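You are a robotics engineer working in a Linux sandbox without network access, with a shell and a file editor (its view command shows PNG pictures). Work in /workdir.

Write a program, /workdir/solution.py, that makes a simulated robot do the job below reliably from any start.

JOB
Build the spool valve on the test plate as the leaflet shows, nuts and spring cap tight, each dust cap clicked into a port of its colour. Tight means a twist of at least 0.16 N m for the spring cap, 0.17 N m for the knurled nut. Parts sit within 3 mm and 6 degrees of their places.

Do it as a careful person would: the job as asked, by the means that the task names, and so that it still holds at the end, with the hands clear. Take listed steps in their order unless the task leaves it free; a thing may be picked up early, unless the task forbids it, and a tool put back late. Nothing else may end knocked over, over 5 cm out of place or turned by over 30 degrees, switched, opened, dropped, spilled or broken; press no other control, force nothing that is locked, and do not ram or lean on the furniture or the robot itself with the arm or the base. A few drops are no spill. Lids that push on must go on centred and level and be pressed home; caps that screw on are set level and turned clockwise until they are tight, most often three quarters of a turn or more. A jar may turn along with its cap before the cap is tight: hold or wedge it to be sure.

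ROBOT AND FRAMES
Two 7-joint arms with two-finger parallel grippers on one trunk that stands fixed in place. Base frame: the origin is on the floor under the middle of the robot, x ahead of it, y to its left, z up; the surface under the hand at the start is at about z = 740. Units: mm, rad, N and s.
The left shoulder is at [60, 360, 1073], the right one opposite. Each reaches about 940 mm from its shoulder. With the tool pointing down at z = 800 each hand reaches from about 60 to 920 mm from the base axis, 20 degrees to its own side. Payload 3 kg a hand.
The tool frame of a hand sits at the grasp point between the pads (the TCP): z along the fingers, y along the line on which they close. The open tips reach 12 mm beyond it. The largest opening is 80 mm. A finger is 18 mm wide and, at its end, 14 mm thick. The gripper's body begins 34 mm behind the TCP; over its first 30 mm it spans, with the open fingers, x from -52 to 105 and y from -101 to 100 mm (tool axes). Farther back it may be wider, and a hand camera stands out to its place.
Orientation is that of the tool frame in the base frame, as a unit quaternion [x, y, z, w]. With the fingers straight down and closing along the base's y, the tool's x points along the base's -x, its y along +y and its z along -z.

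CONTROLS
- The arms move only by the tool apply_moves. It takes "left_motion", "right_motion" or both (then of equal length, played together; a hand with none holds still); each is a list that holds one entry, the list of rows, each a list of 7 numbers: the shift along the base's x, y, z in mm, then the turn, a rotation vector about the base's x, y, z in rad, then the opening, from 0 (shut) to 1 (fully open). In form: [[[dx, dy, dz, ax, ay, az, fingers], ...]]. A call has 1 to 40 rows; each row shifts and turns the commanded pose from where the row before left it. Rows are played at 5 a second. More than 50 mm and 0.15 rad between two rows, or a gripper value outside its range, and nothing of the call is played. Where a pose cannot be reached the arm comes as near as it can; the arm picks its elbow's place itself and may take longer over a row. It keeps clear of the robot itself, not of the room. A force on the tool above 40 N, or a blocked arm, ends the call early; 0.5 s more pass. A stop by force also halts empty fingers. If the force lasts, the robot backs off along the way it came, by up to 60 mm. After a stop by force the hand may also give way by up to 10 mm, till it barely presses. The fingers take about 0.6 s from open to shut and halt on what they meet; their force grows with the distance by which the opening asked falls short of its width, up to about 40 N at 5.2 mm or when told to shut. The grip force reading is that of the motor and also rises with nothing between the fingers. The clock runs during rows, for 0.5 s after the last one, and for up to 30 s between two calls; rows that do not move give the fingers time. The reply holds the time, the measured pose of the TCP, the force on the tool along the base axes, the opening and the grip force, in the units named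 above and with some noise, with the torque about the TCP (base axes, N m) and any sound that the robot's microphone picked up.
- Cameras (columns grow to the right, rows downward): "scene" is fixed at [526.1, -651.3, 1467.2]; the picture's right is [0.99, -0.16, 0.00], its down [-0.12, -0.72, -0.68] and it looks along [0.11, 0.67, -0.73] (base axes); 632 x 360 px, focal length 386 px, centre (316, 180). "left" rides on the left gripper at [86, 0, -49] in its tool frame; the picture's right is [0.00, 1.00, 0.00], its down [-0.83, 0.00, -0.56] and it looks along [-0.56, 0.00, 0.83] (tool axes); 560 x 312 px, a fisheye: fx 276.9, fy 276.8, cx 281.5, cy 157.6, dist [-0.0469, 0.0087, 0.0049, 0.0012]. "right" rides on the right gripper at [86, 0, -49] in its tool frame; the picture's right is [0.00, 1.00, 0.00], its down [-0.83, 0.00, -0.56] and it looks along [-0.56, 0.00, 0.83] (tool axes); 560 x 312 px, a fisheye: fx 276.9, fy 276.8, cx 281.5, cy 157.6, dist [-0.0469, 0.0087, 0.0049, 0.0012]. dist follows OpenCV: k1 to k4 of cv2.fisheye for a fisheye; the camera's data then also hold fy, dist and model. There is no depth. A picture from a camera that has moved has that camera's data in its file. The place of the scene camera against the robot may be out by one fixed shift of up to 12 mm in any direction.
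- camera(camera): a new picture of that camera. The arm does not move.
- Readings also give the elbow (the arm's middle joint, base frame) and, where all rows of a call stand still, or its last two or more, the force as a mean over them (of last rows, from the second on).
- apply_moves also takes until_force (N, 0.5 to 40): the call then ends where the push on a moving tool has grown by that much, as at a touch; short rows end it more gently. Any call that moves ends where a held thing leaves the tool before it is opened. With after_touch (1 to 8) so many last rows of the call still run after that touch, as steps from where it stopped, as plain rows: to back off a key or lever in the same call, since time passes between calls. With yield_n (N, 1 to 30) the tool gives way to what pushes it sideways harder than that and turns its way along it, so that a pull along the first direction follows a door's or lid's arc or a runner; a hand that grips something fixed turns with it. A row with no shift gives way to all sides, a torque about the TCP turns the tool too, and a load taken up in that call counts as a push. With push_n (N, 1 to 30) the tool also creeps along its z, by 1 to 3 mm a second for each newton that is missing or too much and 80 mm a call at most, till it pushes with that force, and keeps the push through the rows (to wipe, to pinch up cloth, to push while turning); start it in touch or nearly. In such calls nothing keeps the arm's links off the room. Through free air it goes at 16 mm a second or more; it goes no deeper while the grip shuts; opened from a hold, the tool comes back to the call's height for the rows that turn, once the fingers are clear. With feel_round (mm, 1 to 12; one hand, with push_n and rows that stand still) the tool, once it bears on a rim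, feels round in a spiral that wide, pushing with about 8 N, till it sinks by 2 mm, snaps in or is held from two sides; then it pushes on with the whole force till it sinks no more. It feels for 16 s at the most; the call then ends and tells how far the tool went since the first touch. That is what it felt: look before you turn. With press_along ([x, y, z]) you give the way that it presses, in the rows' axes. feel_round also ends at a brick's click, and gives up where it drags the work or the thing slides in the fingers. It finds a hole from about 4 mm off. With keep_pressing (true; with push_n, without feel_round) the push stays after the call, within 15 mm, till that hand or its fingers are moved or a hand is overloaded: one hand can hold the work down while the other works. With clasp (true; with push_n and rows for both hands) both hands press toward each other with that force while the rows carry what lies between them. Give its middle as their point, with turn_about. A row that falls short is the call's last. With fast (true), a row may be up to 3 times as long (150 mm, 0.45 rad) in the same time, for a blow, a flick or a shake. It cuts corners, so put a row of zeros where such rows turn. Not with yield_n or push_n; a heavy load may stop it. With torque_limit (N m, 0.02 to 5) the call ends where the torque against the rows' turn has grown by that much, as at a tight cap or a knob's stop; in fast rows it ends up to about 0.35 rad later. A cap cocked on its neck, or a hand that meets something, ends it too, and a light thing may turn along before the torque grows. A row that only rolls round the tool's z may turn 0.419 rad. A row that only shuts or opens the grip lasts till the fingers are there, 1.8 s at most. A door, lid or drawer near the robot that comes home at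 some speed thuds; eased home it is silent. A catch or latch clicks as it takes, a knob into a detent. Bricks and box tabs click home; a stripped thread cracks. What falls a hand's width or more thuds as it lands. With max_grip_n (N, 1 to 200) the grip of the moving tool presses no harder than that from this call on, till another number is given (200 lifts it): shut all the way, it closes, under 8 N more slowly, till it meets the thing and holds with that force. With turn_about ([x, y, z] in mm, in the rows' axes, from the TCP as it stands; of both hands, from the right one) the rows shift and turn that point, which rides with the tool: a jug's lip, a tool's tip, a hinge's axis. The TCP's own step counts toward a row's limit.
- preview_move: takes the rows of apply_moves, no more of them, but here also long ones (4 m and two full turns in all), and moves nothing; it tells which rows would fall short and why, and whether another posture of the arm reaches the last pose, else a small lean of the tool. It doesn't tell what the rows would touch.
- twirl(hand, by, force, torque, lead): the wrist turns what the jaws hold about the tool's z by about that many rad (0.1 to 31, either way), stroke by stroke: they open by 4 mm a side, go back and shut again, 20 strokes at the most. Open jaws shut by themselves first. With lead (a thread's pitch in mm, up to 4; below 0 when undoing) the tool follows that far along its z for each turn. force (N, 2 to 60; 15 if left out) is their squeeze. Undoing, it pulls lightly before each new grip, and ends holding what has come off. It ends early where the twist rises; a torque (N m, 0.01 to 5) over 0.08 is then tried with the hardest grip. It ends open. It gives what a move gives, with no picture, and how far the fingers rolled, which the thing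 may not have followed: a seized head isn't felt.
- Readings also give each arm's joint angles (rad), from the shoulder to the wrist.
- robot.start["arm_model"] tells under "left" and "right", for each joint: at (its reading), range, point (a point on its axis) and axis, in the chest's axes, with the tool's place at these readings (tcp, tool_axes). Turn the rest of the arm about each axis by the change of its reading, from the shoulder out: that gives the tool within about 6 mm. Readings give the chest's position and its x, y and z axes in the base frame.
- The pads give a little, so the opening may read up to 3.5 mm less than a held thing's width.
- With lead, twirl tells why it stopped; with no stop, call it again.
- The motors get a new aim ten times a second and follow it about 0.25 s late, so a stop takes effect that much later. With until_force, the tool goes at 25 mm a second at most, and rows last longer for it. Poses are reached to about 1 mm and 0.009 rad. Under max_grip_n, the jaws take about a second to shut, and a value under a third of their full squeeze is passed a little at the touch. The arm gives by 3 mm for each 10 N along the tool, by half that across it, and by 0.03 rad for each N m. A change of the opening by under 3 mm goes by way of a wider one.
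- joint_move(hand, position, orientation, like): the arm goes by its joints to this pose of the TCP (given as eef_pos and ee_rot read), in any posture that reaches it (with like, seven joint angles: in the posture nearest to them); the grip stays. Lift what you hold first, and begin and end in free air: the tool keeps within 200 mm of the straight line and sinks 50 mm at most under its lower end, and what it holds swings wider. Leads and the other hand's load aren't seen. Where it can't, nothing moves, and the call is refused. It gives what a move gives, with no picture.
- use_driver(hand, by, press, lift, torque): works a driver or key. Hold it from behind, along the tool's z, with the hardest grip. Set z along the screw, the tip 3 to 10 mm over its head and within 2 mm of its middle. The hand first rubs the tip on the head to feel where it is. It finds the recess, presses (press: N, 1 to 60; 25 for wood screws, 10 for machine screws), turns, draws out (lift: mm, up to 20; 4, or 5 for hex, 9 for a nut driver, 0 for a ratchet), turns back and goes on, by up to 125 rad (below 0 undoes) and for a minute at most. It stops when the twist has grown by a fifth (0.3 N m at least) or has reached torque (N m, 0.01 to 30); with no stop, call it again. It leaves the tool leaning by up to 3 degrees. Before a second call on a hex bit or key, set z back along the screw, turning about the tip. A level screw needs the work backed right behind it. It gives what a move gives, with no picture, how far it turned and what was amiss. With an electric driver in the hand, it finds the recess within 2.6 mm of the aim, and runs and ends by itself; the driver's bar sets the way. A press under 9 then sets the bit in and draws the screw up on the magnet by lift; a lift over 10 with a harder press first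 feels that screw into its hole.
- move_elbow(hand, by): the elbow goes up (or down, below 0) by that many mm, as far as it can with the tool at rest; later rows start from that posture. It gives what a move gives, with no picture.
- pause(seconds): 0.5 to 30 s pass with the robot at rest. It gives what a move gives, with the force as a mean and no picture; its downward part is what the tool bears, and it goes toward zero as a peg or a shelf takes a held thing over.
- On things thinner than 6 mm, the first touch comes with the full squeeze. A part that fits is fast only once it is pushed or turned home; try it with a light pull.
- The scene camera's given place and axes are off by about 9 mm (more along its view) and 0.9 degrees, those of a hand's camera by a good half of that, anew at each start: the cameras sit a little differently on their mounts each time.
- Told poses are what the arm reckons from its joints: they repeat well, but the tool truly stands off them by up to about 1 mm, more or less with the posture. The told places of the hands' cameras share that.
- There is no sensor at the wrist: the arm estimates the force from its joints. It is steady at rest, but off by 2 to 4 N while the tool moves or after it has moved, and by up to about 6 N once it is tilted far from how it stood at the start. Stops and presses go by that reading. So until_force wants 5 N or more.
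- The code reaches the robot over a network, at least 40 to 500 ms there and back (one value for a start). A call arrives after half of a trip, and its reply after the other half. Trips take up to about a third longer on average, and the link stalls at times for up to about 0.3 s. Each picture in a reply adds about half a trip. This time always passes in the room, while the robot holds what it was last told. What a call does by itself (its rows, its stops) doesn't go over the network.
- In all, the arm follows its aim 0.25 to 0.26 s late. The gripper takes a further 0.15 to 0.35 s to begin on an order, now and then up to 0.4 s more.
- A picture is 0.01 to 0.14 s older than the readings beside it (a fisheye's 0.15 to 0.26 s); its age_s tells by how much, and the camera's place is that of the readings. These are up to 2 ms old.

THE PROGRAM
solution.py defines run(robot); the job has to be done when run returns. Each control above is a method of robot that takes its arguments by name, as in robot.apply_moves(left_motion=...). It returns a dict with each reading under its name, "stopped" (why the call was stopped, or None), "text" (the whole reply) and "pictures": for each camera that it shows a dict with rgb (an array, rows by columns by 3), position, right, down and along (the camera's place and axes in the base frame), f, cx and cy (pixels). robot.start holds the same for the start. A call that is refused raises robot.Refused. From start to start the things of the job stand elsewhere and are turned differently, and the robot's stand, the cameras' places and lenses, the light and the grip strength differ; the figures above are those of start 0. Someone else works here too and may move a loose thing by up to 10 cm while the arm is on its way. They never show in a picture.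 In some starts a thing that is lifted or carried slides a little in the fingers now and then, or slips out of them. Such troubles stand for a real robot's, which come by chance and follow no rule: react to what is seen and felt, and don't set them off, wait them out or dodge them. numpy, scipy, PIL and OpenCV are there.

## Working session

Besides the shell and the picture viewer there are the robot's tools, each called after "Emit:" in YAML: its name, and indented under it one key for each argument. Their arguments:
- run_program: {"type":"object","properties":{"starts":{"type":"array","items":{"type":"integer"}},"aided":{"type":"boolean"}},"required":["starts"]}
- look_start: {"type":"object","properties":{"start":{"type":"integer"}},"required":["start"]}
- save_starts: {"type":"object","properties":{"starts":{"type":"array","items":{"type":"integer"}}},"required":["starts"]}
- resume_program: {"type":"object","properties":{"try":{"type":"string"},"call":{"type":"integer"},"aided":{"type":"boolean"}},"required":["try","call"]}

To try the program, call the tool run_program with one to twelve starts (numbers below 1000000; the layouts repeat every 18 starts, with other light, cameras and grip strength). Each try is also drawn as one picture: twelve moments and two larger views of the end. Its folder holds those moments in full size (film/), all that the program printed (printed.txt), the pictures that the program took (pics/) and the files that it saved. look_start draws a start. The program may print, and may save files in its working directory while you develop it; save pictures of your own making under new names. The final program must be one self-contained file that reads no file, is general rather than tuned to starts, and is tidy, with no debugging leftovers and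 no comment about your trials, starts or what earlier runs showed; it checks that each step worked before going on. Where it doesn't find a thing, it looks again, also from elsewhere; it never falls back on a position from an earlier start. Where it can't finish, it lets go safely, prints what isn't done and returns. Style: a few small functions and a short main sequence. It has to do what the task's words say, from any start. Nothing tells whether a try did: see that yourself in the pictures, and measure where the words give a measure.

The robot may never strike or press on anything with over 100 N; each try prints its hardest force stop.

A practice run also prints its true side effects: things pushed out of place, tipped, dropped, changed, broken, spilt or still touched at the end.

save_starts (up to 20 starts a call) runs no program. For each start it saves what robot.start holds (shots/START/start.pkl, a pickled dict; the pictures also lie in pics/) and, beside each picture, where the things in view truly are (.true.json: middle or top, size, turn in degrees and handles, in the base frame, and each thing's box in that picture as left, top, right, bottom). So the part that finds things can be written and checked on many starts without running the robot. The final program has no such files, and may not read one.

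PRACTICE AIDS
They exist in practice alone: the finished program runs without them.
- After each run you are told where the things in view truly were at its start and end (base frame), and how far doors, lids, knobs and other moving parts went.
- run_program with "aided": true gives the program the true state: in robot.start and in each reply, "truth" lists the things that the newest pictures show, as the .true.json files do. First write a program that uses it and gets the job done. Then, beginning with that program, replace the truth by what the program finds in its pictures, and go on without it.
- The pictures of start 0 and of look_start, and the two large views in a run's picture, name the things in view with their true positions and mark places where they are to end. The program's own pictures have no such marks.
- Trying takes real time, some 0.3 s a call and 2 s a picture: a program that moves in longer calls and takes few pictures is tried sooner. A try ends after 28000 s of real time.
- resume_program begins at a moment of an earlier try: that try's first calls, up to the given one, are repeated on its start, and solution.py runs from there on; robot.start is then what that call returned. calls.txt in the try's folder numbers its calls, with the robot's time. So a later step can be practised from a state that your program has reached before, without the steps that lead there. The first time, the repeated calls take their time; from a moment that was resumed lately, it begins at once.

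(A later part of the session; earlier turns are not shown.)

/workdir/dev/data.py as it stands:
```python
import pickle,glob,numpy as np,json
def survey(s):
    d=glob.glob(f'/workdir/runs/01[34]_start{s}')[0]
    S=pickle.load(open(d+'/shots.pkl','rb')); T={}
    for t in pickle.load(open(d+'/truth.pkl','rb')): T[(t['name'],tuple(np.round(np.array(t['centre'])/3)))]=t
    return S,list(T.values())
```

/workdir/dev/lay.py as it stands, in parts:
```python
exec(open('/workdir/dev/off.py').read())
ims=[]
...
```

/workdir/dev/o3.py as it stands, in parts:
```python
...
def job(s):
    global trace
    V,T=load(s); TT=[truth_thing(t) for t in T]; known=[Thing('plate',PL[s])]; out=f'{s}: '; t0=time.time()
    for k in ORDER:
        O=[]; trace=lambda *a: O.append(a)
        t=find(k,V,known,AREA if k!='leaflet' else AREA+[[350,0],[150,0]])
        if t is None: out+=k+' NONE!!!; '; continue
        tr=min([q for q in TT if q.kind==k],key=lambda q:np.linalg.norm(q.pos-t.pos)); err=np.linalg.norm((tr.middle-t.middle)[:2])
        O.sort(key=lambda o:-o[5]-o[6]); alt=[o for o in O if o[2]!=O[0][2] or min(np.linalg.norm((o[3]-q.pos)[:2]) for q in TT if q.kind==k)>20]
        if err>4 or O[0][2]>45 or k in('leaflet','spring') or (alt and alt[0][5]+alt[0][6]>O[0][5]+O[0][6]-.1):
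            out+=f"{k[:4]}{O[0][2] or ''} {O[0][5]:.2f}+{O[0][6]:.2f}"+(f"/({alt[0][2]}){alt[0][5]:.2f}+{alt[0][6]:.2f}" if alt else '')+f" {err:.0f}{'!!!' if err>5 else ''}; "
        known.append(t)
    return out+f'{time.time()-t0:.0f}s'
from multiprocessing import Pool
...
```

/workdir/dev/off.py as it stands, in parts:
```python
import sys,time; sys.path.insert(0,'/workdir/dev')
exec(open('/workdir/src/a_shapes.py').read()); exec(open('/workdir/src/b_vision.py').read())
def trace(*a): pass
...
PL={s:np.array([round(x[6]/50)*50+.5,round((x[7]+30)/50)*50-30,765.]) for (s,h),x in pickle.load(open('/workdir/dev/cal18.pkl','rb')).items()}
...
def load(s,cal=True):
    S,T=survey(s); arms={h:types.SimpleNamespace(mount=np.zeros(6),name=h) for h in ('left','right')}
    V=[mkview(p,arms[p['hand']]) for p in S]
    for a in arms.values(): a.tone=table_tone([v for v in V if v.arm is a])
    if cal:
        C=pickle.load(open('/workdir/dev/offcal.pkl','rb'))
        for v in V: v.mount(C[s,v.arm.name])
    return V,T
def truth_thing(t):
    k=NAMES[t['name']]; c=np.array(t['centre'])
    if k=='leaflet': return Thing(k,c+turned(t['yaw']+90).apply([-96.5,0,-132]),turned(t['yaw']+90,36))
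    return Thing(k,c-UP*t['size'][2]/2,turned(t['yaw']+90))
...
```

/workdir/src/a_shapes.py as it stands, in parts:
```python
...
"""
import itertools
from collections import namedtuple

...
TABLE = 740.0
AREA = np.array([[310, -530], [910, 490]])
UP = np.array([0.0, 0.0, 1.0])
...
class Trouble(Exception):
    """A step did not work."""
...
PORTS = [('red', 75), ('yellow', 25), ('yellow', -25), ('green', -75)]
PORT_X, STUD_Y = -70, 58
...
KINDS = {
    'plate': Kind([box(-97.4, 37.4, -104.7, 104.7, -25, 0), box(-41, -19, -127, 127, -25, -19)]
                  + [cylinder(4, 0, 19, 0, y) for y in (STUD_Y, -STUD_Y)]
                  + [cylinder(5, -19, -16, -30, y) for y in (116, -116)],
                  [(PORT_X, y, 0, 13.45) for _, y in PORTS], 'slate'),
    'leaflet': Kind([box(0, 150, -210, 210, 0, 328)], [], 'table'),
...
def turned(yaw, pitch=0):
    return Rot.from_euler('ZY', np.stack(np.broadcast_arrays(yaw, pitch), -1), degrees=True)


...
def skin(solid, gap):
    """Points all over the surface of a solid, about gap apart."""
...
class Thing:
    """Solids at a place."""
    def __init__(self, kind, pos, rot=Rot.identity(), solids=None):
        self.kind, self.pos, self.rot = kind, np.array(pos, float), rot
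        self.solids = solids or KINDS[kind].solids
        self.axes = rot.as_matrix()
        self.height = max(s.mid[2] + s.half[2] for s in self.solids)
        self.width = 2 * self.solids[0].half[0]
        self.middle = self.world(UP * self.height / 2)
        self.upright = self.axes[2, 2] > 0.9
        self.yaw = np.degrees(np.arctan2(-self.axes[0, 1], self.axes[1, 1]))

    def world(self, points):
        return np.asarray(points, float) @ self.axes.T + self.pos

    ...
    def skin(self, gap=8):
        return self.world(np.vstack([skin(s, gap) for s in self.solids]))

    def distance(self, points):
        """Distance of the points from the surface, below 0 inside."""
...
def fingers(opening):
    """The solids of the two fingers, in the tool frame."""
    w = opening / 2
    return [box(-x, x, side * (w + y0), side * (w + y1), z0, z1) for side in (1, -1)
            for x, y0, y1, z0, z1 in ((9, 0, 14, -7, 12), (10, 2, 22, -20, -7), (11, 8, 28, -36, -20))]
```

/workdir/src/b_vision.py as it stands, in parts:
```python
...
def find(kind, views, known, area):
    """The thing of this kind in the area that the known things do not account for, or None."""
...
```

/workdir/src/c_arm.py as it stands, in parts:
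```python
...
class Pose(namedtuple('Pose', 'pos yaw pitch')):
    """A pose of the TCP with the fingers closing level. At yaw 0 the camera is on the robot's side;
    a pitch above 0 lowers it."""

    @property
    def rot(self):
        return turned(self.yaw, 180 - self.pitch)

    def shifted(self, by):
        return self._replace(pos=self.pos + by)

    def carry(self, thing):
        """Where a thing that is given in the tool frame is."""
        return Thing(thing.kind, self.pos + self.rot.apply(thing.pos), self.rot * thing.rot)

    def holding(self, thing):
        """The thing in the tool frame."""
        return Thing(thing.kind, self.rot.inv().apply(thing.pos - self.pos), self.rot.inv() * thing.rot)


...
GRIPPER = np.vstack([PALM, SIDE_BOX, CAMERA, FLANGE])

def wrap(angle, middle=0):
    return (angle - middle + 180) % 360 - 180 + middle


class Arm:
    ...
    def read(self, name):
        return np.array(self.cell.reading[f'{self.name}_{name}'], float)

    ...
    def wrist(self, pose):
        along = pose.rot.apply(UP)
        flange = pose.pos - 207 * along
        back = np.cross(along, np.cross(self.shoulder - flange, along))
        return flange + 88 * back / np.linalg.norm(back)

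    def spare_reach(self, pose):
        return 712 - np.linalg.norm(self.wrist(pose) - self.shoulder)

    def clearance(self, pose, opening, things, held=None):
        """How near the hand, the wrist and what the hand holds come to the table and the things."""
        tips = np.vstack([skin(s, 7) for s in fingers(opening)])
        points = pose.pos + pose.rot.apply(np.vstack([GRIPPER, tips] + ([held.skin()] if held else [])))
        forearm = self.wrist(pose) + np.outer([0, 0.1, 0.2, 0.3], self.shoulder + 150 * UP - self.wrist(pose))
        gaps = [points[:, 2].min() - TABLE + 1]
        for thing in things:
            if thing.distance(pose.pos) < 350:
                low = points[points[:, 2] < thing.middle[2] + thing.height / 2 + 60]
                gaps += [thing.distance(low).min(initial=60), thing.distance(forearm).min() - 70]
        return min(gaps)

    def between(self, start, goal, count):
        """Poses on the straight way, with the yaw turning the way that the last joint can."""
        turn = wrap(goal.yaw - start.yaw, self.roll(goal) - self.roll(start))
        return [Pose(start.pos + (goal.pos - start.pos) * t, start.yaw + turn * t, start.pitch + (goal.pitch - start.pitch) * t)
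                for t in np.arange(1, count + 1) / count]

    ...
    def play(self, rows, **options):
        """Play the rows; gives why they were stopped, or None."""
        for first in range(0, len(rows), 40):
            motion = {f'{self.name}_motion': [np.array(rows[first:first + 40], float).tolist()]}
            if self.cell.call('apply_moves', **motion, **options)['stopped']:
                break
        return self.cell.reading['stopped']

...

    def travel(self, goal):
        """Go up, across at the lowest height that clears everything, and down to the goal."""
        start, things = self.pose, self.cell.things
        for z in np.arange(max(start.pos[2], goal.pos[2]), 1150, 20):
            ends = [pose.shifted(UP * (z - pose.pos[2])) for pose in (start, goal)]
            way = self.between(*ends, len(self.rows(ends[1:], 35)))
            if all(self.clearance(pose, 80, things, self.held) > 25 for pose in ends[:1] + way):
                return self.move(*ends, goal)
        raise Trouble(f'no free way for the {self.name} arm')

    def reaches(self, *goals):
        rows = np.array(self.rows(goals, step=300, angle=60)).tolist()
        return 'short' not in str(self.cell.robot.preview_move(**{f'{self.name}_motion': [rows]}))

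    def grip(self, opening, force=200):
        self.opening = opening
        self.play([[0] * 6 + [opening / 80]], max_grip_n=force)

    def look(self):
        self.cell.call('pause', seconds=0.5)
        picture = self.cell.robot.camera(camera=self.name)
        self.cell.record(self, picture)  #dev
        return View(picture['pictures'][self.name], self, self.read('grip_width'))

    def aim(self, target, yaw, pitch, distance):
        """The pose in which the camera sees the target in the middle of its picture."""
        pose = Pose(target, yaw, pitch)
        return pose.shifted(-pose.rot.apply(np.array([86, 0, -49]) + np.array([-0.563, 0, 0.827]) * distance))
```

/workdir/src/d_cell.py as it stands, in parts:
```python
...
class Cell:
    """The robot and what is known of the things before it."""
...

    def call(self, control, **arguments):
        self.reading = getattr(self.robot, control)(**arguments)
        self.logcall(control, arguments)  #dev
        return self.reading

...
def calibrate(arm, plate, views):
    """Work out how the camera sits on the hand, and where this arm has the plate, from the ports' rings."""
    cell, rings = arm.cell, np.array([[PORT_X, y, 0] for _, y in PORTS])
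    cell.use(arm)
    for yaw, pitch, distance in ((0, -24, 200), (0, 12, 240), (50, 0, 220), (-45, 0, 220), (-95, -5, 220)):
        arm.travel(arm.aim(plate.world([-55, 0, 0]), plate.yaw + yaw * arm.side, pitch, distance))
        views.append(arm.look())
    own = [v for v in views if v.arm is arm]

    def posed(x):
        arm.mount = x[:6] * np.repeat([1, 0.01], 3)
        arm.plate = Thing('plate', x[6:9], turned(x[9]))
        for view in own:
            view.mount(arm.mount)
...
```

View /workdir/dev/lay1.png

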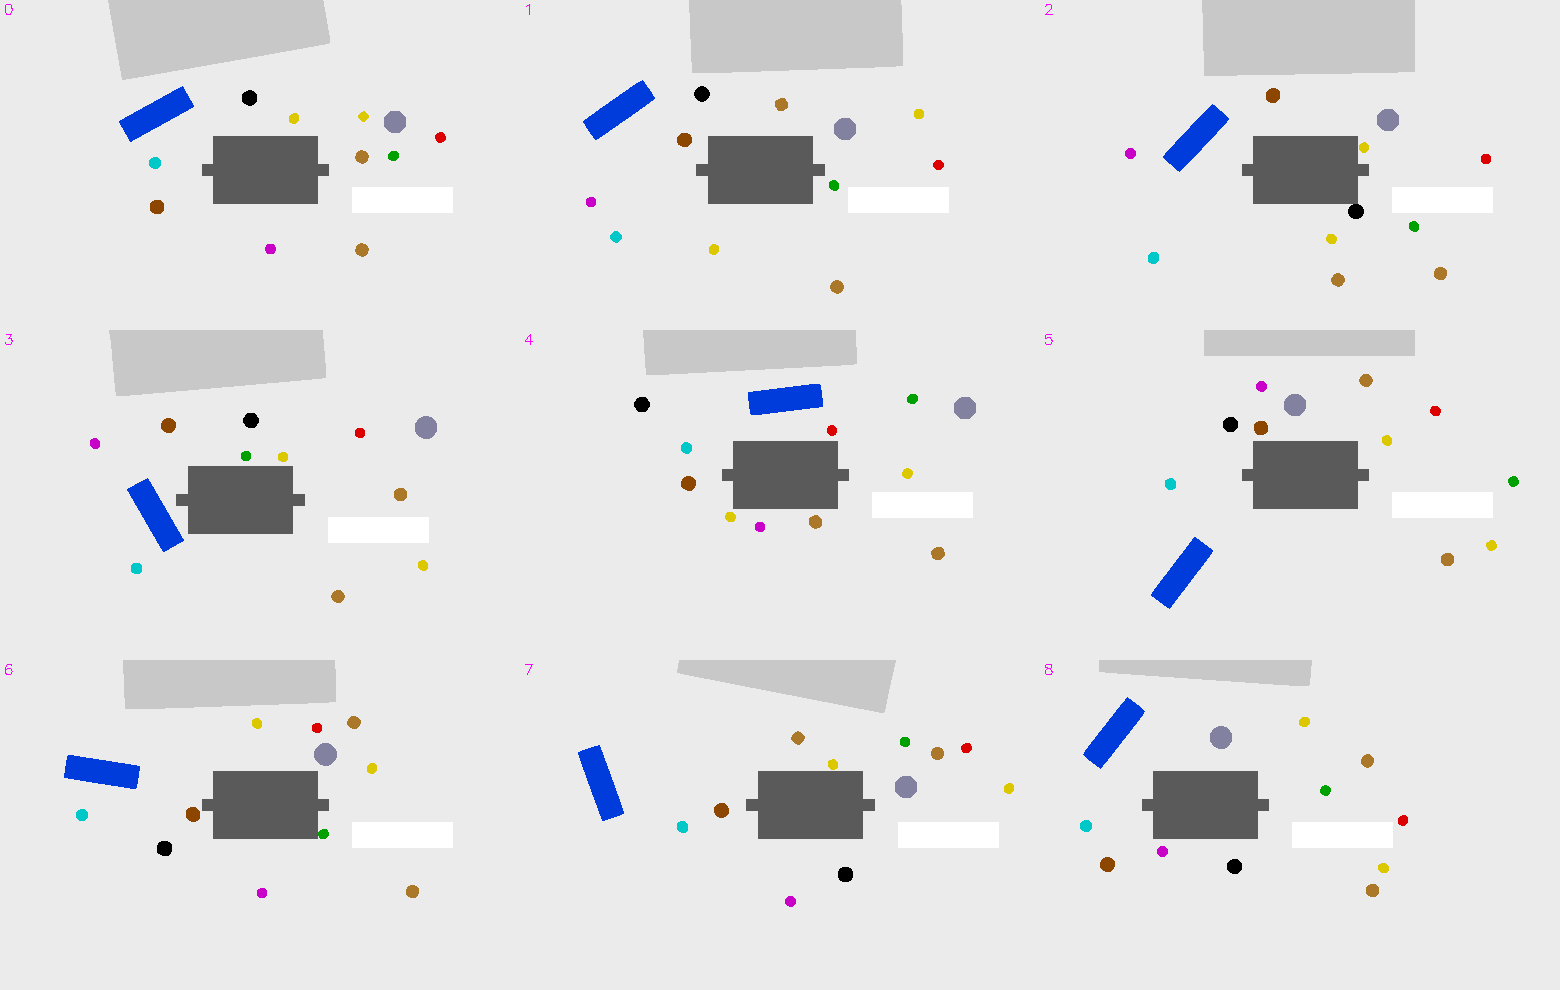

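View /workdir/dev/lay2.png

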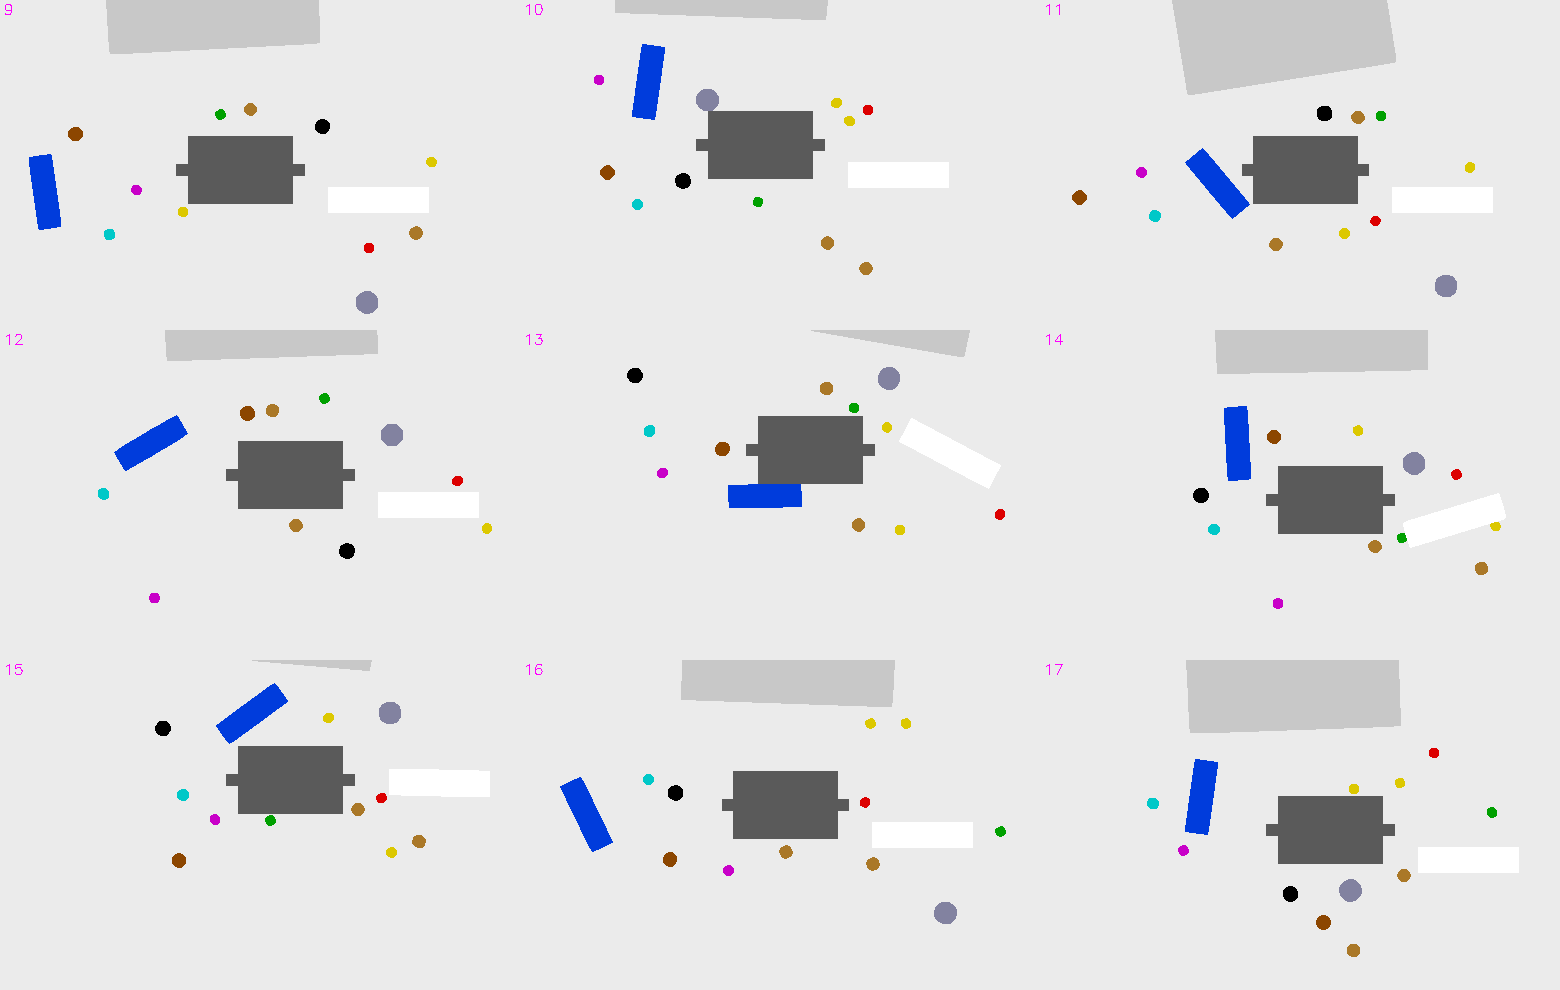

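```bash
cd /workdir && python3 - <<'E'
import re
p='src/c_arm.py'; s=open(p).read()
old=s[s.index("    def clearance("):s.index("    def between(")]
new='''    def within_reach(self, pose):
        inward = (self.shoulder - pose.pos) * [1, 1, 0]
        return pose.shifted(inward / np.linalg.norm(inward) * 1.1 * max(0, 25 - self.spare_reach(pose)))

    def effort(self, pose):
        """What speaks against working in this pose; infinite where the arm cannot."""
        spare = min(self.spare_reach(pose), self.spare_reach(pose.shifted(UP * 90)))
        roll, across = abs(self.roll(pose)), np.linalg.norm((pose.pos - self.home.pos * [1, -1, 1])[:2])
        if spare < 8 or roll > 156 or across < 270:
            return np.inf
        return (roll / 110) ** 4 + (roll / 150) ** 2 + max(0, 1 - spare / 50) + max(0, -self.side * pose.pos[1]) / 200

    def gaps(self, pose, opening, things, held=None):
        """How near the hand, the wrist and what the hand holds come to the table and to each of the things."""
        points = pose.pos + pose.rot.apply(np.vstack([hand_skin(opening)] + ([held.skin()] if held else [])))
        forearm = self.wrist(pose) + np.outer([0, 0.1, 0.2, 0.3], self.shoulder + 150 * UP - self.wrist(pose))
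        gaps = [points[:, 2].min() - TABLE + 1]
        for thing in things:
            close = points[np.linalg.norm(points - thing.middle, axis=1) < thing.extent + 40]
            gaps.append(min(thing.distance(close).min(initial=40), thing.distance(forearm).min() - 70))
        return np.array(gaps)

'''
s=s.replace(old,new)
s=s.replace('''def wrap(angle''','''@functools.cache
def hand_skin(opening):
    return np.vstack([GRIPPER] + [skin(s, 5) for s in fingers(opening)])


def wrap(angle''')
old=s[s.index("    def travel("):s.index("    def grip(")]
new='''    def travel(self, goal):
        """Go up, across at the lowest height that clears everything, and down to the goal."""
        start, things = self.pose, self.cell.things
        for z in np.arange(min(start.pos[2], goal.pos[2]), 1150, 15):
            ends = [pose.shifted(UP * max(0, z - pose.pos[2])) for pose in (start, goal)]
            way = self.between(*ends, len(self.rows(ends[1:], 30)))
            if all(self.gaps(pose, round(self.opening), things, self.held).min() > 22 for pose in ends + way):
                return self.move(*ends, goal)
        raise Trouble(f'there is no free way for the {self.name} arm')

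    def descend(self, depth, force, step=2.0):
        """Go straight down, at most that far; gives whether something was in the way."""
        count = max(1, int(np.ceil(depth / step)))
        return bool(self.play([[0, 0, -depth / count, 0, 0, 0, self.opening / 80]] * count, until_force=force))

    def rise(self, height):
        self.move(self.pose.shifted(UP * 12), step=6)
        self.move(self.pose.shifted(UP * (height - 12)), step=30)

    def reaches(self, *goals):
        rows = np.array(self.rows(goals, step=300, angle=60)).tolist()
        return 'short' not in self.cell.robot.preview_move(**{f'{self.name}_motion': [rows]})['text']

'''
s=s.replace(old,new); open(p,'w').write(s)
p='src/a_shapes.py'; s=open(p).read()
s=s.replace("import itertools\n","import functools\nimport itertools\n")
s=s.replace("        self.upright = self.axes","        self.extent = max(np.linalg.norm(np.abs(s.mid - UP * self.height / 2) + s.half) for s in self.solids)\n        self.upright = self.axes")
open(p,'w').write(s)
p='src/d_cell.py'; s=open(p).read()
s=s.replace("arm.travel(arm.aim(plate.world([-55, 0, 0]), plate.yaw + yaw * arm.side, pitch, distance))","arm.travel(arm.within_reach(arm.aim(plate.world([-55, 0, 0]), plate.yaw + yaw * arm.side, pitch, distance)))")
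open(p,'w').write(s)
E
cat > src/e_plan.py <<'E'


# ---------------------------------------------------------------- planning

# Where each part ends on the plate; the heights of its foot as it meets what takes it, and as it comes to rest.
Step = namedtuple('Step', 'kind place meets lands')
STEPS = [Step('body', (0, 0, 0), 20, 0), Step('nut', (0, -STUD_Y, 10), 20, 17), Step('nut', (0, STUD_Y, 10), 20, 17),
         Step('sleeve', (0, 0, 0), 78, 0), Step('spool', (0, 0, 0), 88, 0), Step('seat', (0, 0, 93.5), 100, 93.5),
         Step('spring', (0, 0, 105), 112, 105), Step('cap', (0, 0, 68.5), 131, 74)]
STEPS += [Step(colour, (PORT_X, y, -9), 0, -9) for colour, y in PORTS]
COLOURED = ('red', 'yellow', 'green')

Move = namedtuple('Move', 'cost arm part grasp goal release', defaults=(None, None))


def placed(step, plate):
    return Thing(step.kind, plate.world(step.place), plate.rot)


def without(things, thing):
    return [t for t in things if t is not thing]


def opening_for(part):
    return round(part.width) + 9


def grasps(part):
    """Ways to hold the part, each as a cost and the poses that give that hold."""
    axis, main = part.axes[:, 2], part.solids[0]
    if abs(axis[2]) > 0.9:
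        point = part.middle + UP * (KINDS[part.kind].grip - part.height / 2)
        yaws = [np.arange(0, 360, 7.5)] if main.round else part.yaw + np.c_[0:360:90]
        pitches = (0, 15, 25, -15, -25) if part.upright else (0, -50, 35)
    else:
        point = part.world(main.mid)
        point[2] = max(point[2], part.middle[2] - part.width / 2 + 14.5)
        yaws, pitches = np.degrees(np.arctan2(axis[1], axis[0])) + np.c_[0:360:180], (0, -50)
    for group, pitch, aside in itertools.product(yaws, pitches, (0, 3, -3) if part.width < 21 else (0,)):
        lift = 12 * np.cos(np.radians(pitch)) + 9 * abs(np.sin(np.radians(pitch))) - 12
        yield (abs(pitch) / 30 + abs(aside) / 4,
               [Pose(point + turned(yaw).apply([aside, 0, lift]), yaw, pitch) for yaw in group])


def release_pose(held, goal, yaw):
    """The pose at this yaw in which the held thing is where the goal is."""
    (x, _, z), (goal_x, _, goal_z) = held.axes[:, 2], turned(-yaw).apply(goal.axes[:, 2])
    pose = Pose(goal.pos, yaw, wrap(180 + np.degrees(np.arctan2(x, z) - np.arctan2(goal_x, goal_z))))
    return pose.shifted(-pose.rot.apply(held.pos))


def best_pose(arm, poses, opening, things, inside=()):
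    """The pose that is easiest for the arm and has most room, as (cost, pose). The things inside may be close."""
    best = np.inf, None
    for effort, pose in sorted(((arm.effort(pose), pose) for pose in poses), key=lambda pair: pair[0]):
        if effort >= best[0]:
            break
        gaps = arm.gaps(pose, opening, [*inside, *things])
        if gaps.min() > 1.2:
            cost = effort + np.sum(np.maximum(0, 8 / gaps[1 + len(inside):] - 0.3))
            best = (cost, pose) if cost < best[0] else best
    return best


def holds(cell, part, things, level=False):
    """The moves, so far without a goal, by which an arm can take the part."""
    moves = []
    for (extra, poses), arm in itertools.product(grasps(part), cell.arms):
        if not level or (part.upright and poses[0].pitch == 0):
            cost, grasp = best_pose(arm, poses, opening_for(part), without(things, part), [part])
            if grasp:
                moves.append(Move(cost + extra, arm, part, grasp))
    return sorted(moves, key=lambda move: move.cost)


def complete(moves, goal, things, yaws=None):
    """The best of these moves to bring the part to the goal, or None."""
    best = None
    for move in moves:
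        if best and move.cost >= best.cost:
            break
        held = move.grasp.holding(move.part)
        if not goal.upright or not goal.solids[0].round:
            turns = goal.yaw + move.grasp.yaw - move.part.yaw + np.array([0, 180])
        else:
            turns = np.arange(0, 360, 15) if yaws is None else yaws
        poses = [release_pose(held, goal, yaw) for yaw in turns]
        cost, pose = best_pose(move.arm, [p.shifted(UP * 4) for p in poses if -52 < p.pitch < 46],
                               opening_for(move.part), without(things, move.part))
        if pose and not (best and best.cost <= move.cost + cost):
            best = move._replace(cost=move.cost + cost, goal=goal, release=pose.shifted(UP * -4))
    return best


def plan_step(cell, step, parts, things):
    """The best move that brings one of these parts straight to the step's place, or None."""
    moves = [move for part in parts if part.kind == step.kind
             for move in holds(cell, part, things, level=step.kind not in COLOURED)]
    goal = placed(step, cell.plate)
    yaws = goal.yaw + np.sign(step.place[1]) * 90 + np.array([0, 10, 20]) if step.kind == 'nut' else None
    return complete(sorted(moves, key=lambda move: move.cost), goal, things, yaws)


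def free_spots(things, near, room):
    """Places on the table with room all round, the nearer ones first."""
    spots = np.array([[x, y, TABLE] for x in range(400, 720, 30) for y in range(-390, 400, 30)])
    gaps = np.min([thing.distance(spots + UP * 10) for thing in things], axis=0)
    costs = np.linalg.norm(spots - near, axis=1) + 5 * np.maximum(0, room + 60 - gaps)
    return [spots[k] for k in np.argsort(costs) if gaps[k] > room]


def plan_aside(cell, moves, step):
    """A move to a free place: upright and ready for the step if that can be, else lying handy to be stood up."""
    part, valve = moves[0].part, [placed(s, cell.plate) for s in STEPS[:STEPS.index(step)]]
    things = without(cell.things, part)
    spots = free_spots(things, part.pos, 35 + part.extent * (1 if part.kind == 'body' else 0.3))
    for spot in spots[:40]:
        goal = Thing(part.kind, spot, cell.plate.rot)
        move = complete(moves, goal, things)
        if move and plan_step(cell, step, [goal], things + valve):
            return move
    for spot, yaw in itertools.product(spots[:12], (180, 135, -135, 90, -90)):
        rot = turned(yaw, 90)
        goal = Thing(part.kind, spot + UP * part.width / 2 - rot.apply(UP * part.height / 2), rot)
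        move = complete(moves, goal, things)
        if move and complete(holds(cell, goal, things), Thing(part.kind, spot, turned(yaw)), things):
            return move
    return None
E
python3 - <<'E'
p='/workdir/src/d_cell.py'; s=open(p).read()
s=s.replace('''    def call(self''','''    @property
    def plate(self):
        return self.fixed[0]

    def call(self''')
open(p,'w').write(s)
E
cat > dev/p1.py <<'E'
import glob,sys
exec(open('/workdir/dev/off.py').read())
for f in ('c_arm','d_cell','e_plan'): exec(open(f'/workdir/src/{f}.py').read())
def d(m): return f"{m.arm.name[0]} y{wrap(m.grasp.yaw):.0f} p{m.grasp.pitch:.0f}>{wrap(m.release.yaw):.0f},{m.release.pitch:.0f} c{m.cost:.1f}"
def job(s):
    S,T=survey0(s); TT=[truth_thing(t) for t in T]; t0=time.time()
    for t,q in zip(list(TT),T):
        if q['tilt']>45 and t.kind=='yellow': TT[TT.index(t)]=Thing('yellow',np.array(q['centre'])-turned(HEAD,90).apply(UP*11),turned(HEAD,90))
    cell=Cell(types.SimpleNamespace(start={})); cell.fixed=[Thing('plate',PL[s])]+[t for t in TT if t.kind in('leaflet','holder')]; cell.loose=[t for t in TT if t.kind not in('leaflet','holder')]
    out=f'{s}: '
    parts,built=list(cell.loose),[]
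    for step in STEPS:
        m=plan_step(cell,step,parts,cell.fixed+built+parts)
        part=m.part if m else next(p for p in parts if p.kind==step.kind); parts.remove(part)
        if m: out+=f'{step.kind[:4]} {d(m)}; ' if m.cost>3 or '-v' in sys.argv else ''
        else:
            H=holds(cell,part,cell.things); m=H and plan_aside(cell,H,step)
            out+=f'\n    ASIDE {step.kind} {part.pos[:2]} '+(f'{d(m)} to {m.goal.pos} up {m.goal.upright}; ' if m else f'NONE {len(H)}!!!; ')
            if m: cell.loose.remove(part); cell.loose.append(m.goal)
        built.append(placed(step,cell.plate))
    return out+f' {time.time()-t0:.0f}s'
from data import survey as survey0
HEAD=20
from multiprocessing import Pool
with Pool(2) as P:
    for o in P.imap(job,[int(a) for a in sys.argv[1:] if a!='-v'] or range(18)): print(o)
E
OMP_NUM_THREADS=1 python3 dev/p1.py -v 0 1;  OMP_NUM_THREADS=1 python3 dev/p1.py
```

```text
0: body l y-61 p0>-90,0 c0.3; nut r y68 p0>-70,0 c4.5; nut r y98 p0>100,0 c1.2; slee l y-52 p0>-75,0 c2.9; spoo l y-60 p0>-75,0 c1.5; 
    ASIDE seat [765.   2.] l y-38 p15>-75,15 c1.0 to [430.  90. 740.] up True; spri r y82 p0>75,0 c0.5; cap r y52 p0>75,0 c0.3; red r y45 p0>90,0 c1.2; yell r y60 p-15>120,-15 c1.9; yell r y135 p15>60,15 c2.9; gree r y52 p0>75,0 c0.9;  4s
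1: body l y-55 p0>-90,0 c0.0; nut l y-105 p0>-80,0 c1.7; nut r y22 p0>100,0 c2.4; slee l y-60 p0>-75,0 c2.7; spoo l y-52 p0>-75,0 c1.3; seat l y-22 p0>-75,0 c1.3; spri l y-45 p0>-75,0 c0.5; cap r y60 p0>75,0 c0.4; red r y22 p0>90,0 c1.5; yell l y-75 p15>-60,15 c1.7; yell r y52 p15>60,15 c1.8; gree r y68 p0>75,0 c1.1;  4s
0: nut r y68 p0>-70,0 c4.5; 
    ASIDE seat [765.   2.] l y-38 p15>-75,15 c1.0 to [430.  90. 740.] up True;  4s
1:  4s
2: slee l y-60 p0>-75,0 c3.6; yell r y90 p15>60,15 c4.4;  5s
3: nut r y75 p0>-70,0 c4.8; 
    ASIDE seat [780.  -1.] r y45 p15>60,15 c1.4 to [ 670. -180.  740.] up True; yell r y0 p-15>150,-15 c4.1; 
    ASIDE green [709.   9.] l y0 p0>-90,0 c0.8 to [430.   0. 740.] up True;  8s
4: 
    ASIDE body [822. -30.] r y7 p25>0,25 c1.8 to [ 400. -180.  740.] up True; nut l y0 p0>-80,0 c3.3; slee l y-45 p0>-75,0 c3.0;  6s
5: nut r y52 p0>-70,0 c4.3; 
    ASIDE nut [ 860. -151.] r y22 p15>75,15 c1.4 to [ 490. -150.  740.] up True; slee l y-68 p0>-75,0 c3.4; 
    ASIDE spring [848.  58.] NONE 0!!!; 
    ASIDE cap [811.  -9.] r y60 p25>90,25 c1.3 to [490.   0. 740.] up True;  3s
6: nut r y52 p0>-70,0 c4.3; 
    ASIDE nut [ 836. -207.] r y-8 p15>75,15 c1.4 to [ 490. -150.  740.] up True; 
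    ASIDE yellow [834. -13.] r y38 p25>120,25 c2.9 to [490.  90. 740.] up True;  5s
7: nut r y98 p0>-70,0 c4.2; 
    ASIDE nut [805. -55.] r y22 p15>75,15 c1.6 to [520.  90. 740.] up True; slee r y82 p0>75,0 c3.4; yell r y0 p-15>150,-15 c8.2;  4s
8: 
    ASIDE nut [ 759. -154.] r y60 p0>90,0 c0.0 to [490. -30. 740.] up True; red l y-68 p15>-45,15 c3.4; yell r y38 p25>60,25 c3.4;  4s
9:  5s
10:  5s
11:  4s
12: nut r y8 p0>-70,0 c4.4; 
    ASIDE nut [800. -44.] r y45 p15>75,15 c2.7 to [610. 150. 740.] up True; 
    ASIDE sleeve [794.   6.] l y-52 p25>-90,25 c0.9 to [490.  30. 740.] up True; yell r y90 p25>60,25 c4.0;  5s
13: nut r y68 p0>-70,0 c3.9; 
    ASIDE nut [ 844. -112.] r y45 p15>75,15 c1.8 to [490. -90. 740.] up True; 
    ASIDE sleeve [723.  96.] l y-68 p0>-60,0 c0.0 to [550. 180. 740.] up True; 
    ASIDE spool [759. 242.] l y-52 p0>-75,0 c0.0 to [490.  60. 740.] up True; 
    ASIDE seat [870. 271.] NONE 4!!!; 
    ASIDE spring [675. 216.] NONE 21!!!; 
    ASIDE cap [ 864. -237.] r y30 p25>45,25 c0.9 to [ 490. -360.  740.] up True; 
    ASIDE yellow [ 755.66 -236.76] NONE 6!!!; gree r y-8 p0>75,0 c3.6;  13s
14: nut r y45 p0>-70,0 c4.1; slee l y-68 p0>-75,0 c3.4; yell r y15 p-25>150,-25 c4.9; gree r y105 p15>90,15 c3.7;  5s
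15: 
    ASIDE body [854.  -3.] NONE 0!!!; nut r y75 p0>-70,0 c3.9; slee r y90 p0>60,0 c3.5; 
    ASIDE spool [691. 135.] l y-68 p0>-90,0 c0.0 to [520.   0. 740.] up True; 
    ASIDE seat [824. 175.] NONE 4!!!; 
    ASIDE cap [ 855. -279.] r y22 p15>75,15 c0.7 to [ 520. -150.  740.] up True; yell r y75 p25>60,25 c4.0;  7s
16:  4s
17: nut l y0 p0>-80,0 c4.0; yell r y0 p-15>150,-15 c5.4;  5s
```

```bash
cd /workdir && python3 - <<'E'
p='src/e_plan.py'; s=open(p).read()
s=s.replace("(0, 15, 25, -15, -25) if part.upright","(0, 15, 25, 33, -15, -28) if part.upright")
s=s.replace("spots = free_spots(things, part.pos, 35","spots = free_spots(things, cell.plate.world([-200, 0, 0]), 35")
open(p,'w').write(s)
p='dev/p1.py'; s=open(p).read()
s=s.replace('''c{m.cost:.1f}"''','''c{m.cost:.1f}"+tight(m)
def tight(m):
    o=''
    for n,p in (('G',m.grasp),('R',m.release.shifted(UP*(4 if m.part.kind=='sleeve' else 0)))):
        th=without(TH,m.part); g=m.arm.gaps(p,opening_for(m.part),th)[1:]
        o+=''.join(f' {n}:{t.kind}{x:.1f}' for t,x in zip(th,g) if x<6 and not (n=='R' and t.kind in('plate',) ) and not (n=='R' and m.part.kind in('sleeve','spool')))
    return o''')
s=s.replace("        m=plan_step(cell,step,parts,cell.fixed+built+parts)","        global TH; TH=cell.fixed+built+parts; m=plan_step(cell,step,parts,TH)")
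s=s.replace("if m.cost>3 or","if tight(m) or").replace("            H=holds","            TH=cell.things; H=holds")
open(p,'w').write(s)
E
cat > dev/tmp.py <<'E'
exec(open('/workdir/dev/off.py').read())
V,T=load(13); TT=[truth_thing(t) for t in T if t['tilt']<45 or 'yellow' not in t['name']]
print([t for t in T if 'yellow' in t['name']])
t=find('yellow',V,TT+[Thing('plate',PL[13])],AREA); print(t.pos,t.yaw,t.axes[:,2])
E
OMP_NUM_THREADS=1 python3 dev/tmp.py; OMP_NUM_THREADS=1 python3 dev/p1.py
```

```text
[{'name': 'yellow dust cap', 'centre': [766.0, -233.0, 750.0], 'size': [20.0, 20.0, 22.0], 'yaw': 139.0, 'tilt': 90, 'foot_top_z': [738.0, 762.0]}, {'name': 'yellow dust cap', 'centre': [561.0, -259.0, 751.0], 'size': [20.0, 20.0, 22.0], 'yaw': 105.0, 'tilt': 0, 'foot_top_z': [740.0, 762.0]}]
[ 758.49 -241.71  749.7 ] 49.03985418564076 [0.66 0.76 0.  ]
0: 
    ASIDE seat [765.   2.] l y-38 p15>-90,15 c1.0 to [400.  60. 740.] up True;  5s
1:  5s
2: yell r y90 p15>60,15 c4.4 G:plate3.5;  7s
3: 
    ASIDE seat [780.  -1.] l y-45 p15>-90,15 c1.2 to [430.  30. 740.] up True; 
    ASIDE green [709.   9.] l y0 p0>-90,0 c0.8 to [400. 150. 740.] up True;  10s
4: 
    ASIDE body [822. -30.] r y7 p33>0,33 c2.1 to [400. -60. 740.] up True;  7s
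5: 
    ASIDE nut [ 860. -151.] r y22 p15>90,15 c1.4 to [490. -30. 740.] up True; 
    ASIDE spring [848.  58.] NONE 0!!!; 
    ASIDE cap [811.  -9.] r y52 p33>75,33 c1.3 to [ 490. -150.  740.] up True;  4s
6: 
    ASIDE nut [ 836. -207.] r y-8 p15>75,15 c1.4 to [ 430. -120.  740.] up True; gree r y90 p0>60,0 c2.8 G:plate5.3;  5s
7: 
    ASIDE nut [805. -55.] r y22 p15>75,15 c1.2 to [ 400. -120.  740.] up True; yell r y0 p-15>150,-15 c8.2 G:plate2.3;  5s
8: 
    ASIDE nut [ 759. -154.] r y60 p0>105,0 c0.8 to [430. 150. 740.] up True;  5s
9:  6s
10:  5s
11:  5s
12: 
    ASIDE nut [800. -44.] r y45 p15>75,15 c1.9 to [460. -60. 740.] up True; 
    ASIDE sleeve [794.   6.] l y-52 p25>-75,25 c0.8 to [490.  60. 740.] up True; yell r y90 p33>60,33 c3.8 G:plate4.2;  6s
13: 
    ASIDE nut [ 844. -112.] r y45 p15>75,15 c1.8 to [490. -90. 740.] up True; 
    ASIDE sleeve [723.  96.] l y-68 p0>-90,0 c0.0 to [490.  30. 740.] up True; 
    ASIDE spool [759. 242.] l y-52 p0>-75,0 c0.0 to [520. 150. 740.] up True; 
    ASIDE seat [870. 271.] l y-15 p25>-105,25 c1.8 to [ 400. -150.  740.] up True; 
    ASIDE spring [675. 216.] l y-60 p0>-105,0 c0.2 to [400. -30. 740.] up True; 
    ASIDE cap [ 864. -237.] r y30 p25>60,25 c0.9 to [ 430. -270.  740.] up True; 
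    ASIDE yellow [ 755.66 -236.76] NONE 6!!!; gree r y-8 p0>75,0 c3.6 G:plate5.7;  7s
14: yell r y15 p-28>150,-28 c4.8 G:holder4.9; gree r y105 p15>90,15 c3.7 G:holder5.1;  6s
15: 
    ASIDE body [854.  -3.] r y36 p33>0,33 c2.4 to [ 460. -120.  740.] up True; 
    ASIDE spool [691. 135.] l y-68 p0>-75,0 c0.0 to [460.  60. 740.] up True; 
    ASIDE seat [824. 175.] l y-30 p15>-60,15 c0.7 to [550.   0. 740.] up True; 
    ASIDE cap [ 855. -279.] r y22 p15>60,15 c0.7 to [550. -90. 740.] up True;  6s
16:  4s
17:  6s
```

```bash
cd /workdir && sed -i 's/^HEAD=20/HEAD=49/' dev/p1.py && cat > dev/p2.py <<'E'
exec(open('/workdir/dev/p1.py').read().split('from multiprocessing')[0])
def setup(s):
    S,T=survey0(s); TT=[truth_thing(t) for t in T]
    for t,q in zip(list(TT),T):
        if q['tilt']>45 and t.kind=='yellow': TT[TT.index(t)]=Thing('yellow',np.array(q['centre'])-turned(HEAD,90).apply(UP*11),turned(HEAD,90))
    cell=Cell(types.SimpleNamespace(start={})); cell.fixed=[Thing('plate',PL[s])]+[t for t in TT if t.kind in('leaflet','holder')]; cell.loose=[t for t in TT if t.kind not in('leaflet','holder')]
    return cell
if __name__=='__main__':
  c=setup(5); part=[t for t in c.loose if t.kind=='spring'][0]; arm=c.arms[0]
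  for p in (15,25,33):
    for y in (-60,-45,-30,-20,-5,10,30):
        po=Pose(part.pos+UP*25,y,p); g=arm.gaps(po,29,c.things)[1:]; print(p,y,round(arm.spare_reach(po)),[(t.kind,round(x)) for t,x in zip(c.things,g) if x<8 and t is not part])
  c=setup(13); part=[t for t in c.loose if not t.upright][0]
  for m in holds(c,part,c.things): print(m.cost,m.arm.name,m.grasp)
  for yaw in (180,135,-135,90,-90):
    rot=turned(yaw,90); goal=Thing('yellow',np.array([500,0,749.7])-rot.apply(UP*11),rot); H=holds(c,goal,c.fixed); print(yaw,[(round(m.cost,1),m.arm.name[0],round(m.grasp.yaw),m.grasp.pitch) for m in H if m.grasp.pitch])
    for m in H:
        if m.grasp.pitch: 
            p=release_pose(m.grasp.holding(goal),Thing('yellow',[500,0,740]),0); print('  ',p,m.arm.gaps(p,28,[]))
E
OMP_NUM_THREADS=1 python3 dev/p2.py
```

```text
15 -60 -15 [('sleeve', -7)]
15 -45 -9 [('sleeve', 3), ('cap', -6)]
15 -30 -6 [('cap', -10)]
15 -20 -5 [('sleeve', 1), ('cap', -11)]
15 -5 -7 [('sleeve', -9), ('cap', -10)]
15 10 -12 [('sleeve', -8), ('cap', -3)]
15 30 -22 []
25 -60 3 [('sleeve', -12)]
25 -45 12 [('sleeve', -6), ('cap', -2)]
25 -30 16 [('sleeve', 2), ('cap', -9)]
25 -20 17 [('sleeve', 1), ('cap', -11)]
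25 -5 15 [('plate', 6), ('sleeve', -9), ('cap', -9)]
25 10 8 [('plate', 6), ('sleeve', -8), ('cap', -8)]
25 30 -8 [('sleeve', 1), ('cap', 0)]
33 -60 14 [('sleeve', -12)]
33 -45 24 [('sleeve', -10), ('seat', 0), ('cap', 3)]
33 -30 29 [('sleeve', -6), ('seat', 1), ('cap', -9)]
33 -20 30 [('sleeve', -5), ('cap', -10)]
33 -5 27 [('plate', -6), ('sleeve', -11), ('cap', -9)]
33 10 20 [('plate', -6), ('sleeve', -9), ('cap', -9)]
33 30 1 [('plate', -4), ('sleeve', -6), ('cap', -5)]
0.6777618618312765 right Pose(pos=array([ 768.95, -229.6 ,  754.8 ]), yaw=np.float64(49.0), pitch=0)
1.301712724011546 right Pose(pos=array([ 766.98, -231.87,  754.8 ]), yaw=np.float64(49.0), pitch=0)
1.6644011476911804 right Pose(pos=array([ 770.92, -227.34,  754.8 ]), yaw=np.float64(49.0), pitch=0)
180 [(np.float64(2.3), 'l', 360, -50), (np.float64(2.3), 'r', 360, -50), (np.float64(2.6), 'l', 180, -50), (np.float64(2.6), 'r', 180, -50), (np.float64(3.1), 'r', 360, -50), (np.float64(3.1), 'l', 360, -50), (np.float64(3.1), 'l', 360, -50), (np.float64(3.1), 'r', 360, -50), (np.float64(3.4), 'l', 180, -50), (np.float64(3.4), 'r', 180, -50), (np.float64(3.4), 'l', 180, -50), (np.float64(3.4), 'r', 180, -50)]
   Pose(pos=array([507.41,  -0.  , 755.5 ]), yaw=0, pitch=np.float64(-140.0)) [-127.33]
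   Pose(pos=array([507.41,  -0.  , 755.5 ]), yaw=0, pitch=np.float64(-140.0)) [-127.33]
   Pose(pos=array([492.59,  -0.  , 755.5 ]), yaw=0, pitch=np.float64(40.0)) [-7.28]
   Pose(pos=array([492.59,  -0.  , 755.5 ]), yaw=0, pitch=np.float64(40.0)) [-7.28]
   Pose(pos=array([507.41,  -0.  , 752.5 ]), yaw=0, pitch=np.float64(-140.0)) [-130.33]
   Pose(pos=array([507.41,  -0.  , 752.5 ]), yaw=0, pitch=np.float64(-140.0)) [-130.33]
   Pose(pos=array([507.41,  -0.  , 758.5 ]), yaw=0, pitch=np.float64(-140.0)) [-124.33]
   Pose(pos=array([507.41,  -0.  , 758.5 ]), yaw=0, pitch=np.float64(-140.0)) [-124.33]
   Pose(pos=array([492.59,  -0.  , 758.5 ]), yaw=0, pitch=np.float64(40.0)) [-4.28]
   Pose(pos=array([492.59,  -0.  , 758.5 ]), yaw=0, pitch=np.float64(40.0)) [-4.28]
   Pose(pos=array([492.59,  -0.  , 752.5 ]), yaw=0, pitch=np.float64(40.0)) [-10.28]
   Pose(pos=array([492.59,  -0.  , 752.5 ]), yaw=0, pitch=np.float64(40.0)) [-10.28]
135 [(np.float64(1.8), 'r', 135, -50), (np.float64(2.0), 'l', 315, -50), (np.float64(2.6), 'r', 135, -50), (np.float64(2.6), 'r', 135, -50), (np.float64(2.7), 'l', 315, -50), (np.float64(2.8), 'l', 315, -50), (np.float64(4.4), 'r', 315, -50), (np.float64(5.1), 'r', 315, -50), (np.float64(5.1), 'r', 315, -50), (np.float64(5.2), 'l', 135, -50), (np.float64(6.0), 'l', 135, -50), (np.float64(6.0), 'l', 135, -50)]
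   Pose(pos=array([492.59,  -0.  , 755.5 ]), yaw=0, pitch=np.float64(40.0)) [-7.28]
   Pose(pos=array([507.41,   0.  , 755.5 ]), yaw=0, pitch=np.float64(-140.0)) [-127.33]
   Pose(pos=array([492.59,  -0.  , 752.5 ]), yaw=0, pitch=np.float64(40.0)) [-10.28]
   Pose(pos=array([492.59,  -0.  , 758.5 ]), yaw=0, pitch=np.float64(40.0)) [-4.28]
   Pose(pos=array([507.41,   0.  , 758.5 ]), yaw=0, pitch=np.float64(-140.0)) [-124.33]
   Pose(pos=array([507.41,   0.  , 752.5 ]), yaw=0, pitch=np.float64(-140.0)) [-130.33]
   Pose(pos=array([507.41,   0.  , 755.5 ]), yaw=0, pitch=np.float64(-140.0)) [-127.33]
   Pose(pos=array([507.41,   0.  , 752.5 ]), yaw=0, pitch=np.float64(-140.0)) [-130.33]
   Pose(pos=array([507.41,   0.  , 758.5 ]), yaw=0, pitch=np.float64(-140.0)) [-124.33]
   Pose(pos=array([492.59,  -0.  , 755.5 ]), yaw=0, pitch=np.float64(40.0)) [-7.28]
   Pose(pos=array([492.59,  -0.  , 752.5 ]), yaw=0, pitch=np.float64(40.0)) [-10.28]
   Pose(pos=array([492.59,  -0.  , 758.5 ]), yaw=0, pitch=np.float64(40.0)) [-4.28]
-135 [(np.float64(1.8), 'l', -135, -50), (np.float64(2.0), 'r', 45, -50), (np.float64(2.6), 'l', -135, -50), (np.float64(2.6), 'l', -135, -50), (np.float64(2.7), 'r', 45, -50), (np.float64(2.8), 'r', 45, -50), (np.float64(4.4), 'l', 45, -50), (np.float64(5.1), 'l', 45, -50), (np.float64(5.1), 'l', 45, -50), (np.float64(5.2), 'r', -135, -50), (np.float64(6.0), 'r', -135, -50), (np.float64(6.0), 'r', -135, -50)]
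   Pose(pos=array([492.59,   0.  , 755.5 ]), yaw=0, pitch=np.float64(40.0)) [-7.28]
   Pose(pos=array([507.41,  -0.  , 755.5 ]), yaw=0, pitch=np.float64(-140.0)) [-127.33]
   Pose(pos=array([492.59,   0.  , 752.5 ]), yaw=0, pitch=np.float64(40.0)) [-10.28]
   Pose(pos=array([492.59,   0.  , 758.5 ]), yaw=0, pitch=np.float64(40.0)) [-4.28]
   Pose(pos=array([507.41,  -0.  , 758.5 ]), yaw=0, pitch=np.float64(-140.0)) [-124.33]
   Pose(pos=array([507.41,  -0.  , 752.5 ]), yaw=0, pitch=np.float64(-140.0)) [-130.33]
   Pose(pos=array([507.41,  -0.  , 755.5 ]), yaw=0, pitch=np.float64(-140.0)) [-127.33]
   Pose(pos=array([507.41,  -0.  , 752.5 ]), yaw=0, pitch=np.float64(-140.0)) [-130.33]
   Pose(pos=array([507.41,  -0.  , 758.5 ]), yaw=0, pitch=np.float64(-140.0)) [-124.33]
   Pose(pos=array([492.59,   0.  , 755.5 ]), yaw=0, pitch=np.float64(40.0)) [-7.28]
   Pose(pos=array([492.59,   0.  , 752.5 ]), yaw=0, pitch=np.float64(40.0)) [-10.28]
   Pose(pos=array([492.59,   0.  , 758.5 ]), yaw=0, pitch=np.float64(40.0)) [-4.28]
90 [(np.float64(1.7), 'l', 270, -50), (np.float64(1.7), 'r', 90, -50), (np.float64(2.4), 'l', 270, -50), (np.float64(2.4), 'l', 270, -50), (np.float64(2.4), 'r', 90, -50), (np.float64(2.5), 'r', 90, -50)]
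   Pose(pos=array([507.41,  -0.  , 755.5 ]), yaw=0, pitch=np.float64(-140.0)) [-127.33]
   Pose(pos=array([492.59,   0.  , 755.5 ]), yaw=0, pitch=np.float64(40.0)) [-7.28]
   Pose(pos=array([507.41,  -0.  , 752.5 ]), yaw=0, pitch=np.float64(-140.0)) [-130.33]
   Pose(pos=array([507.41,  -0.  , 758.5 ]), yaw=0, pitch=np.float64(-140.0)) [-124.33]
   Pose(pos=array([492.59,   0.  , 752.5 ]), yaw=0, pitch=np.float64(40.0)) [-10.28]
   Pose(pos=array([492.59,   0.  , 758.5 ]), yaw=0, pitch=np.float64(40.0)) [-4.28]
-90 [(np.float64(1.7), 'r', 90, -50), (np.float64(1.7), 'l', -90, -50), (np.float64(2.4), 'r', 90, -50), (np.float64(2.4), 'r', 90, -50), (np.float64(2.4), 'l', -90, -50), (np.float64(2.5), 'l', -90, -50)]
   Pose(pos=array([507.41,   0.  , 755.5 ]), yaw=0, pitch=np.float64(-140.0)) [-127.33]
   Pose(pos=array([492.59,  -0.  , 755.5 ]), yaw=0, pitch=np.float64(40.0)) [-7.28]
   Pose(pos=array([507.41,   0.  , 752.5 ]), yaw=0, pitch=np.float64(-140.0)) [-130.33]
   Pose(pos=array([507.41,   0.  , 758.5 ]), yaw=0, pitch=np.float64(-140.0)) [-124.33]
   Pose(pos=array([492.59,  -0.  , 752.5 ]), yaw=0, pitch=np.float64(40.0)) [-10.28]
   Pose(pos=array([492.59,  -0.  , 758.5 ]), yaw=0, pitch=np.float64(40.0)) [-4.28]
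```

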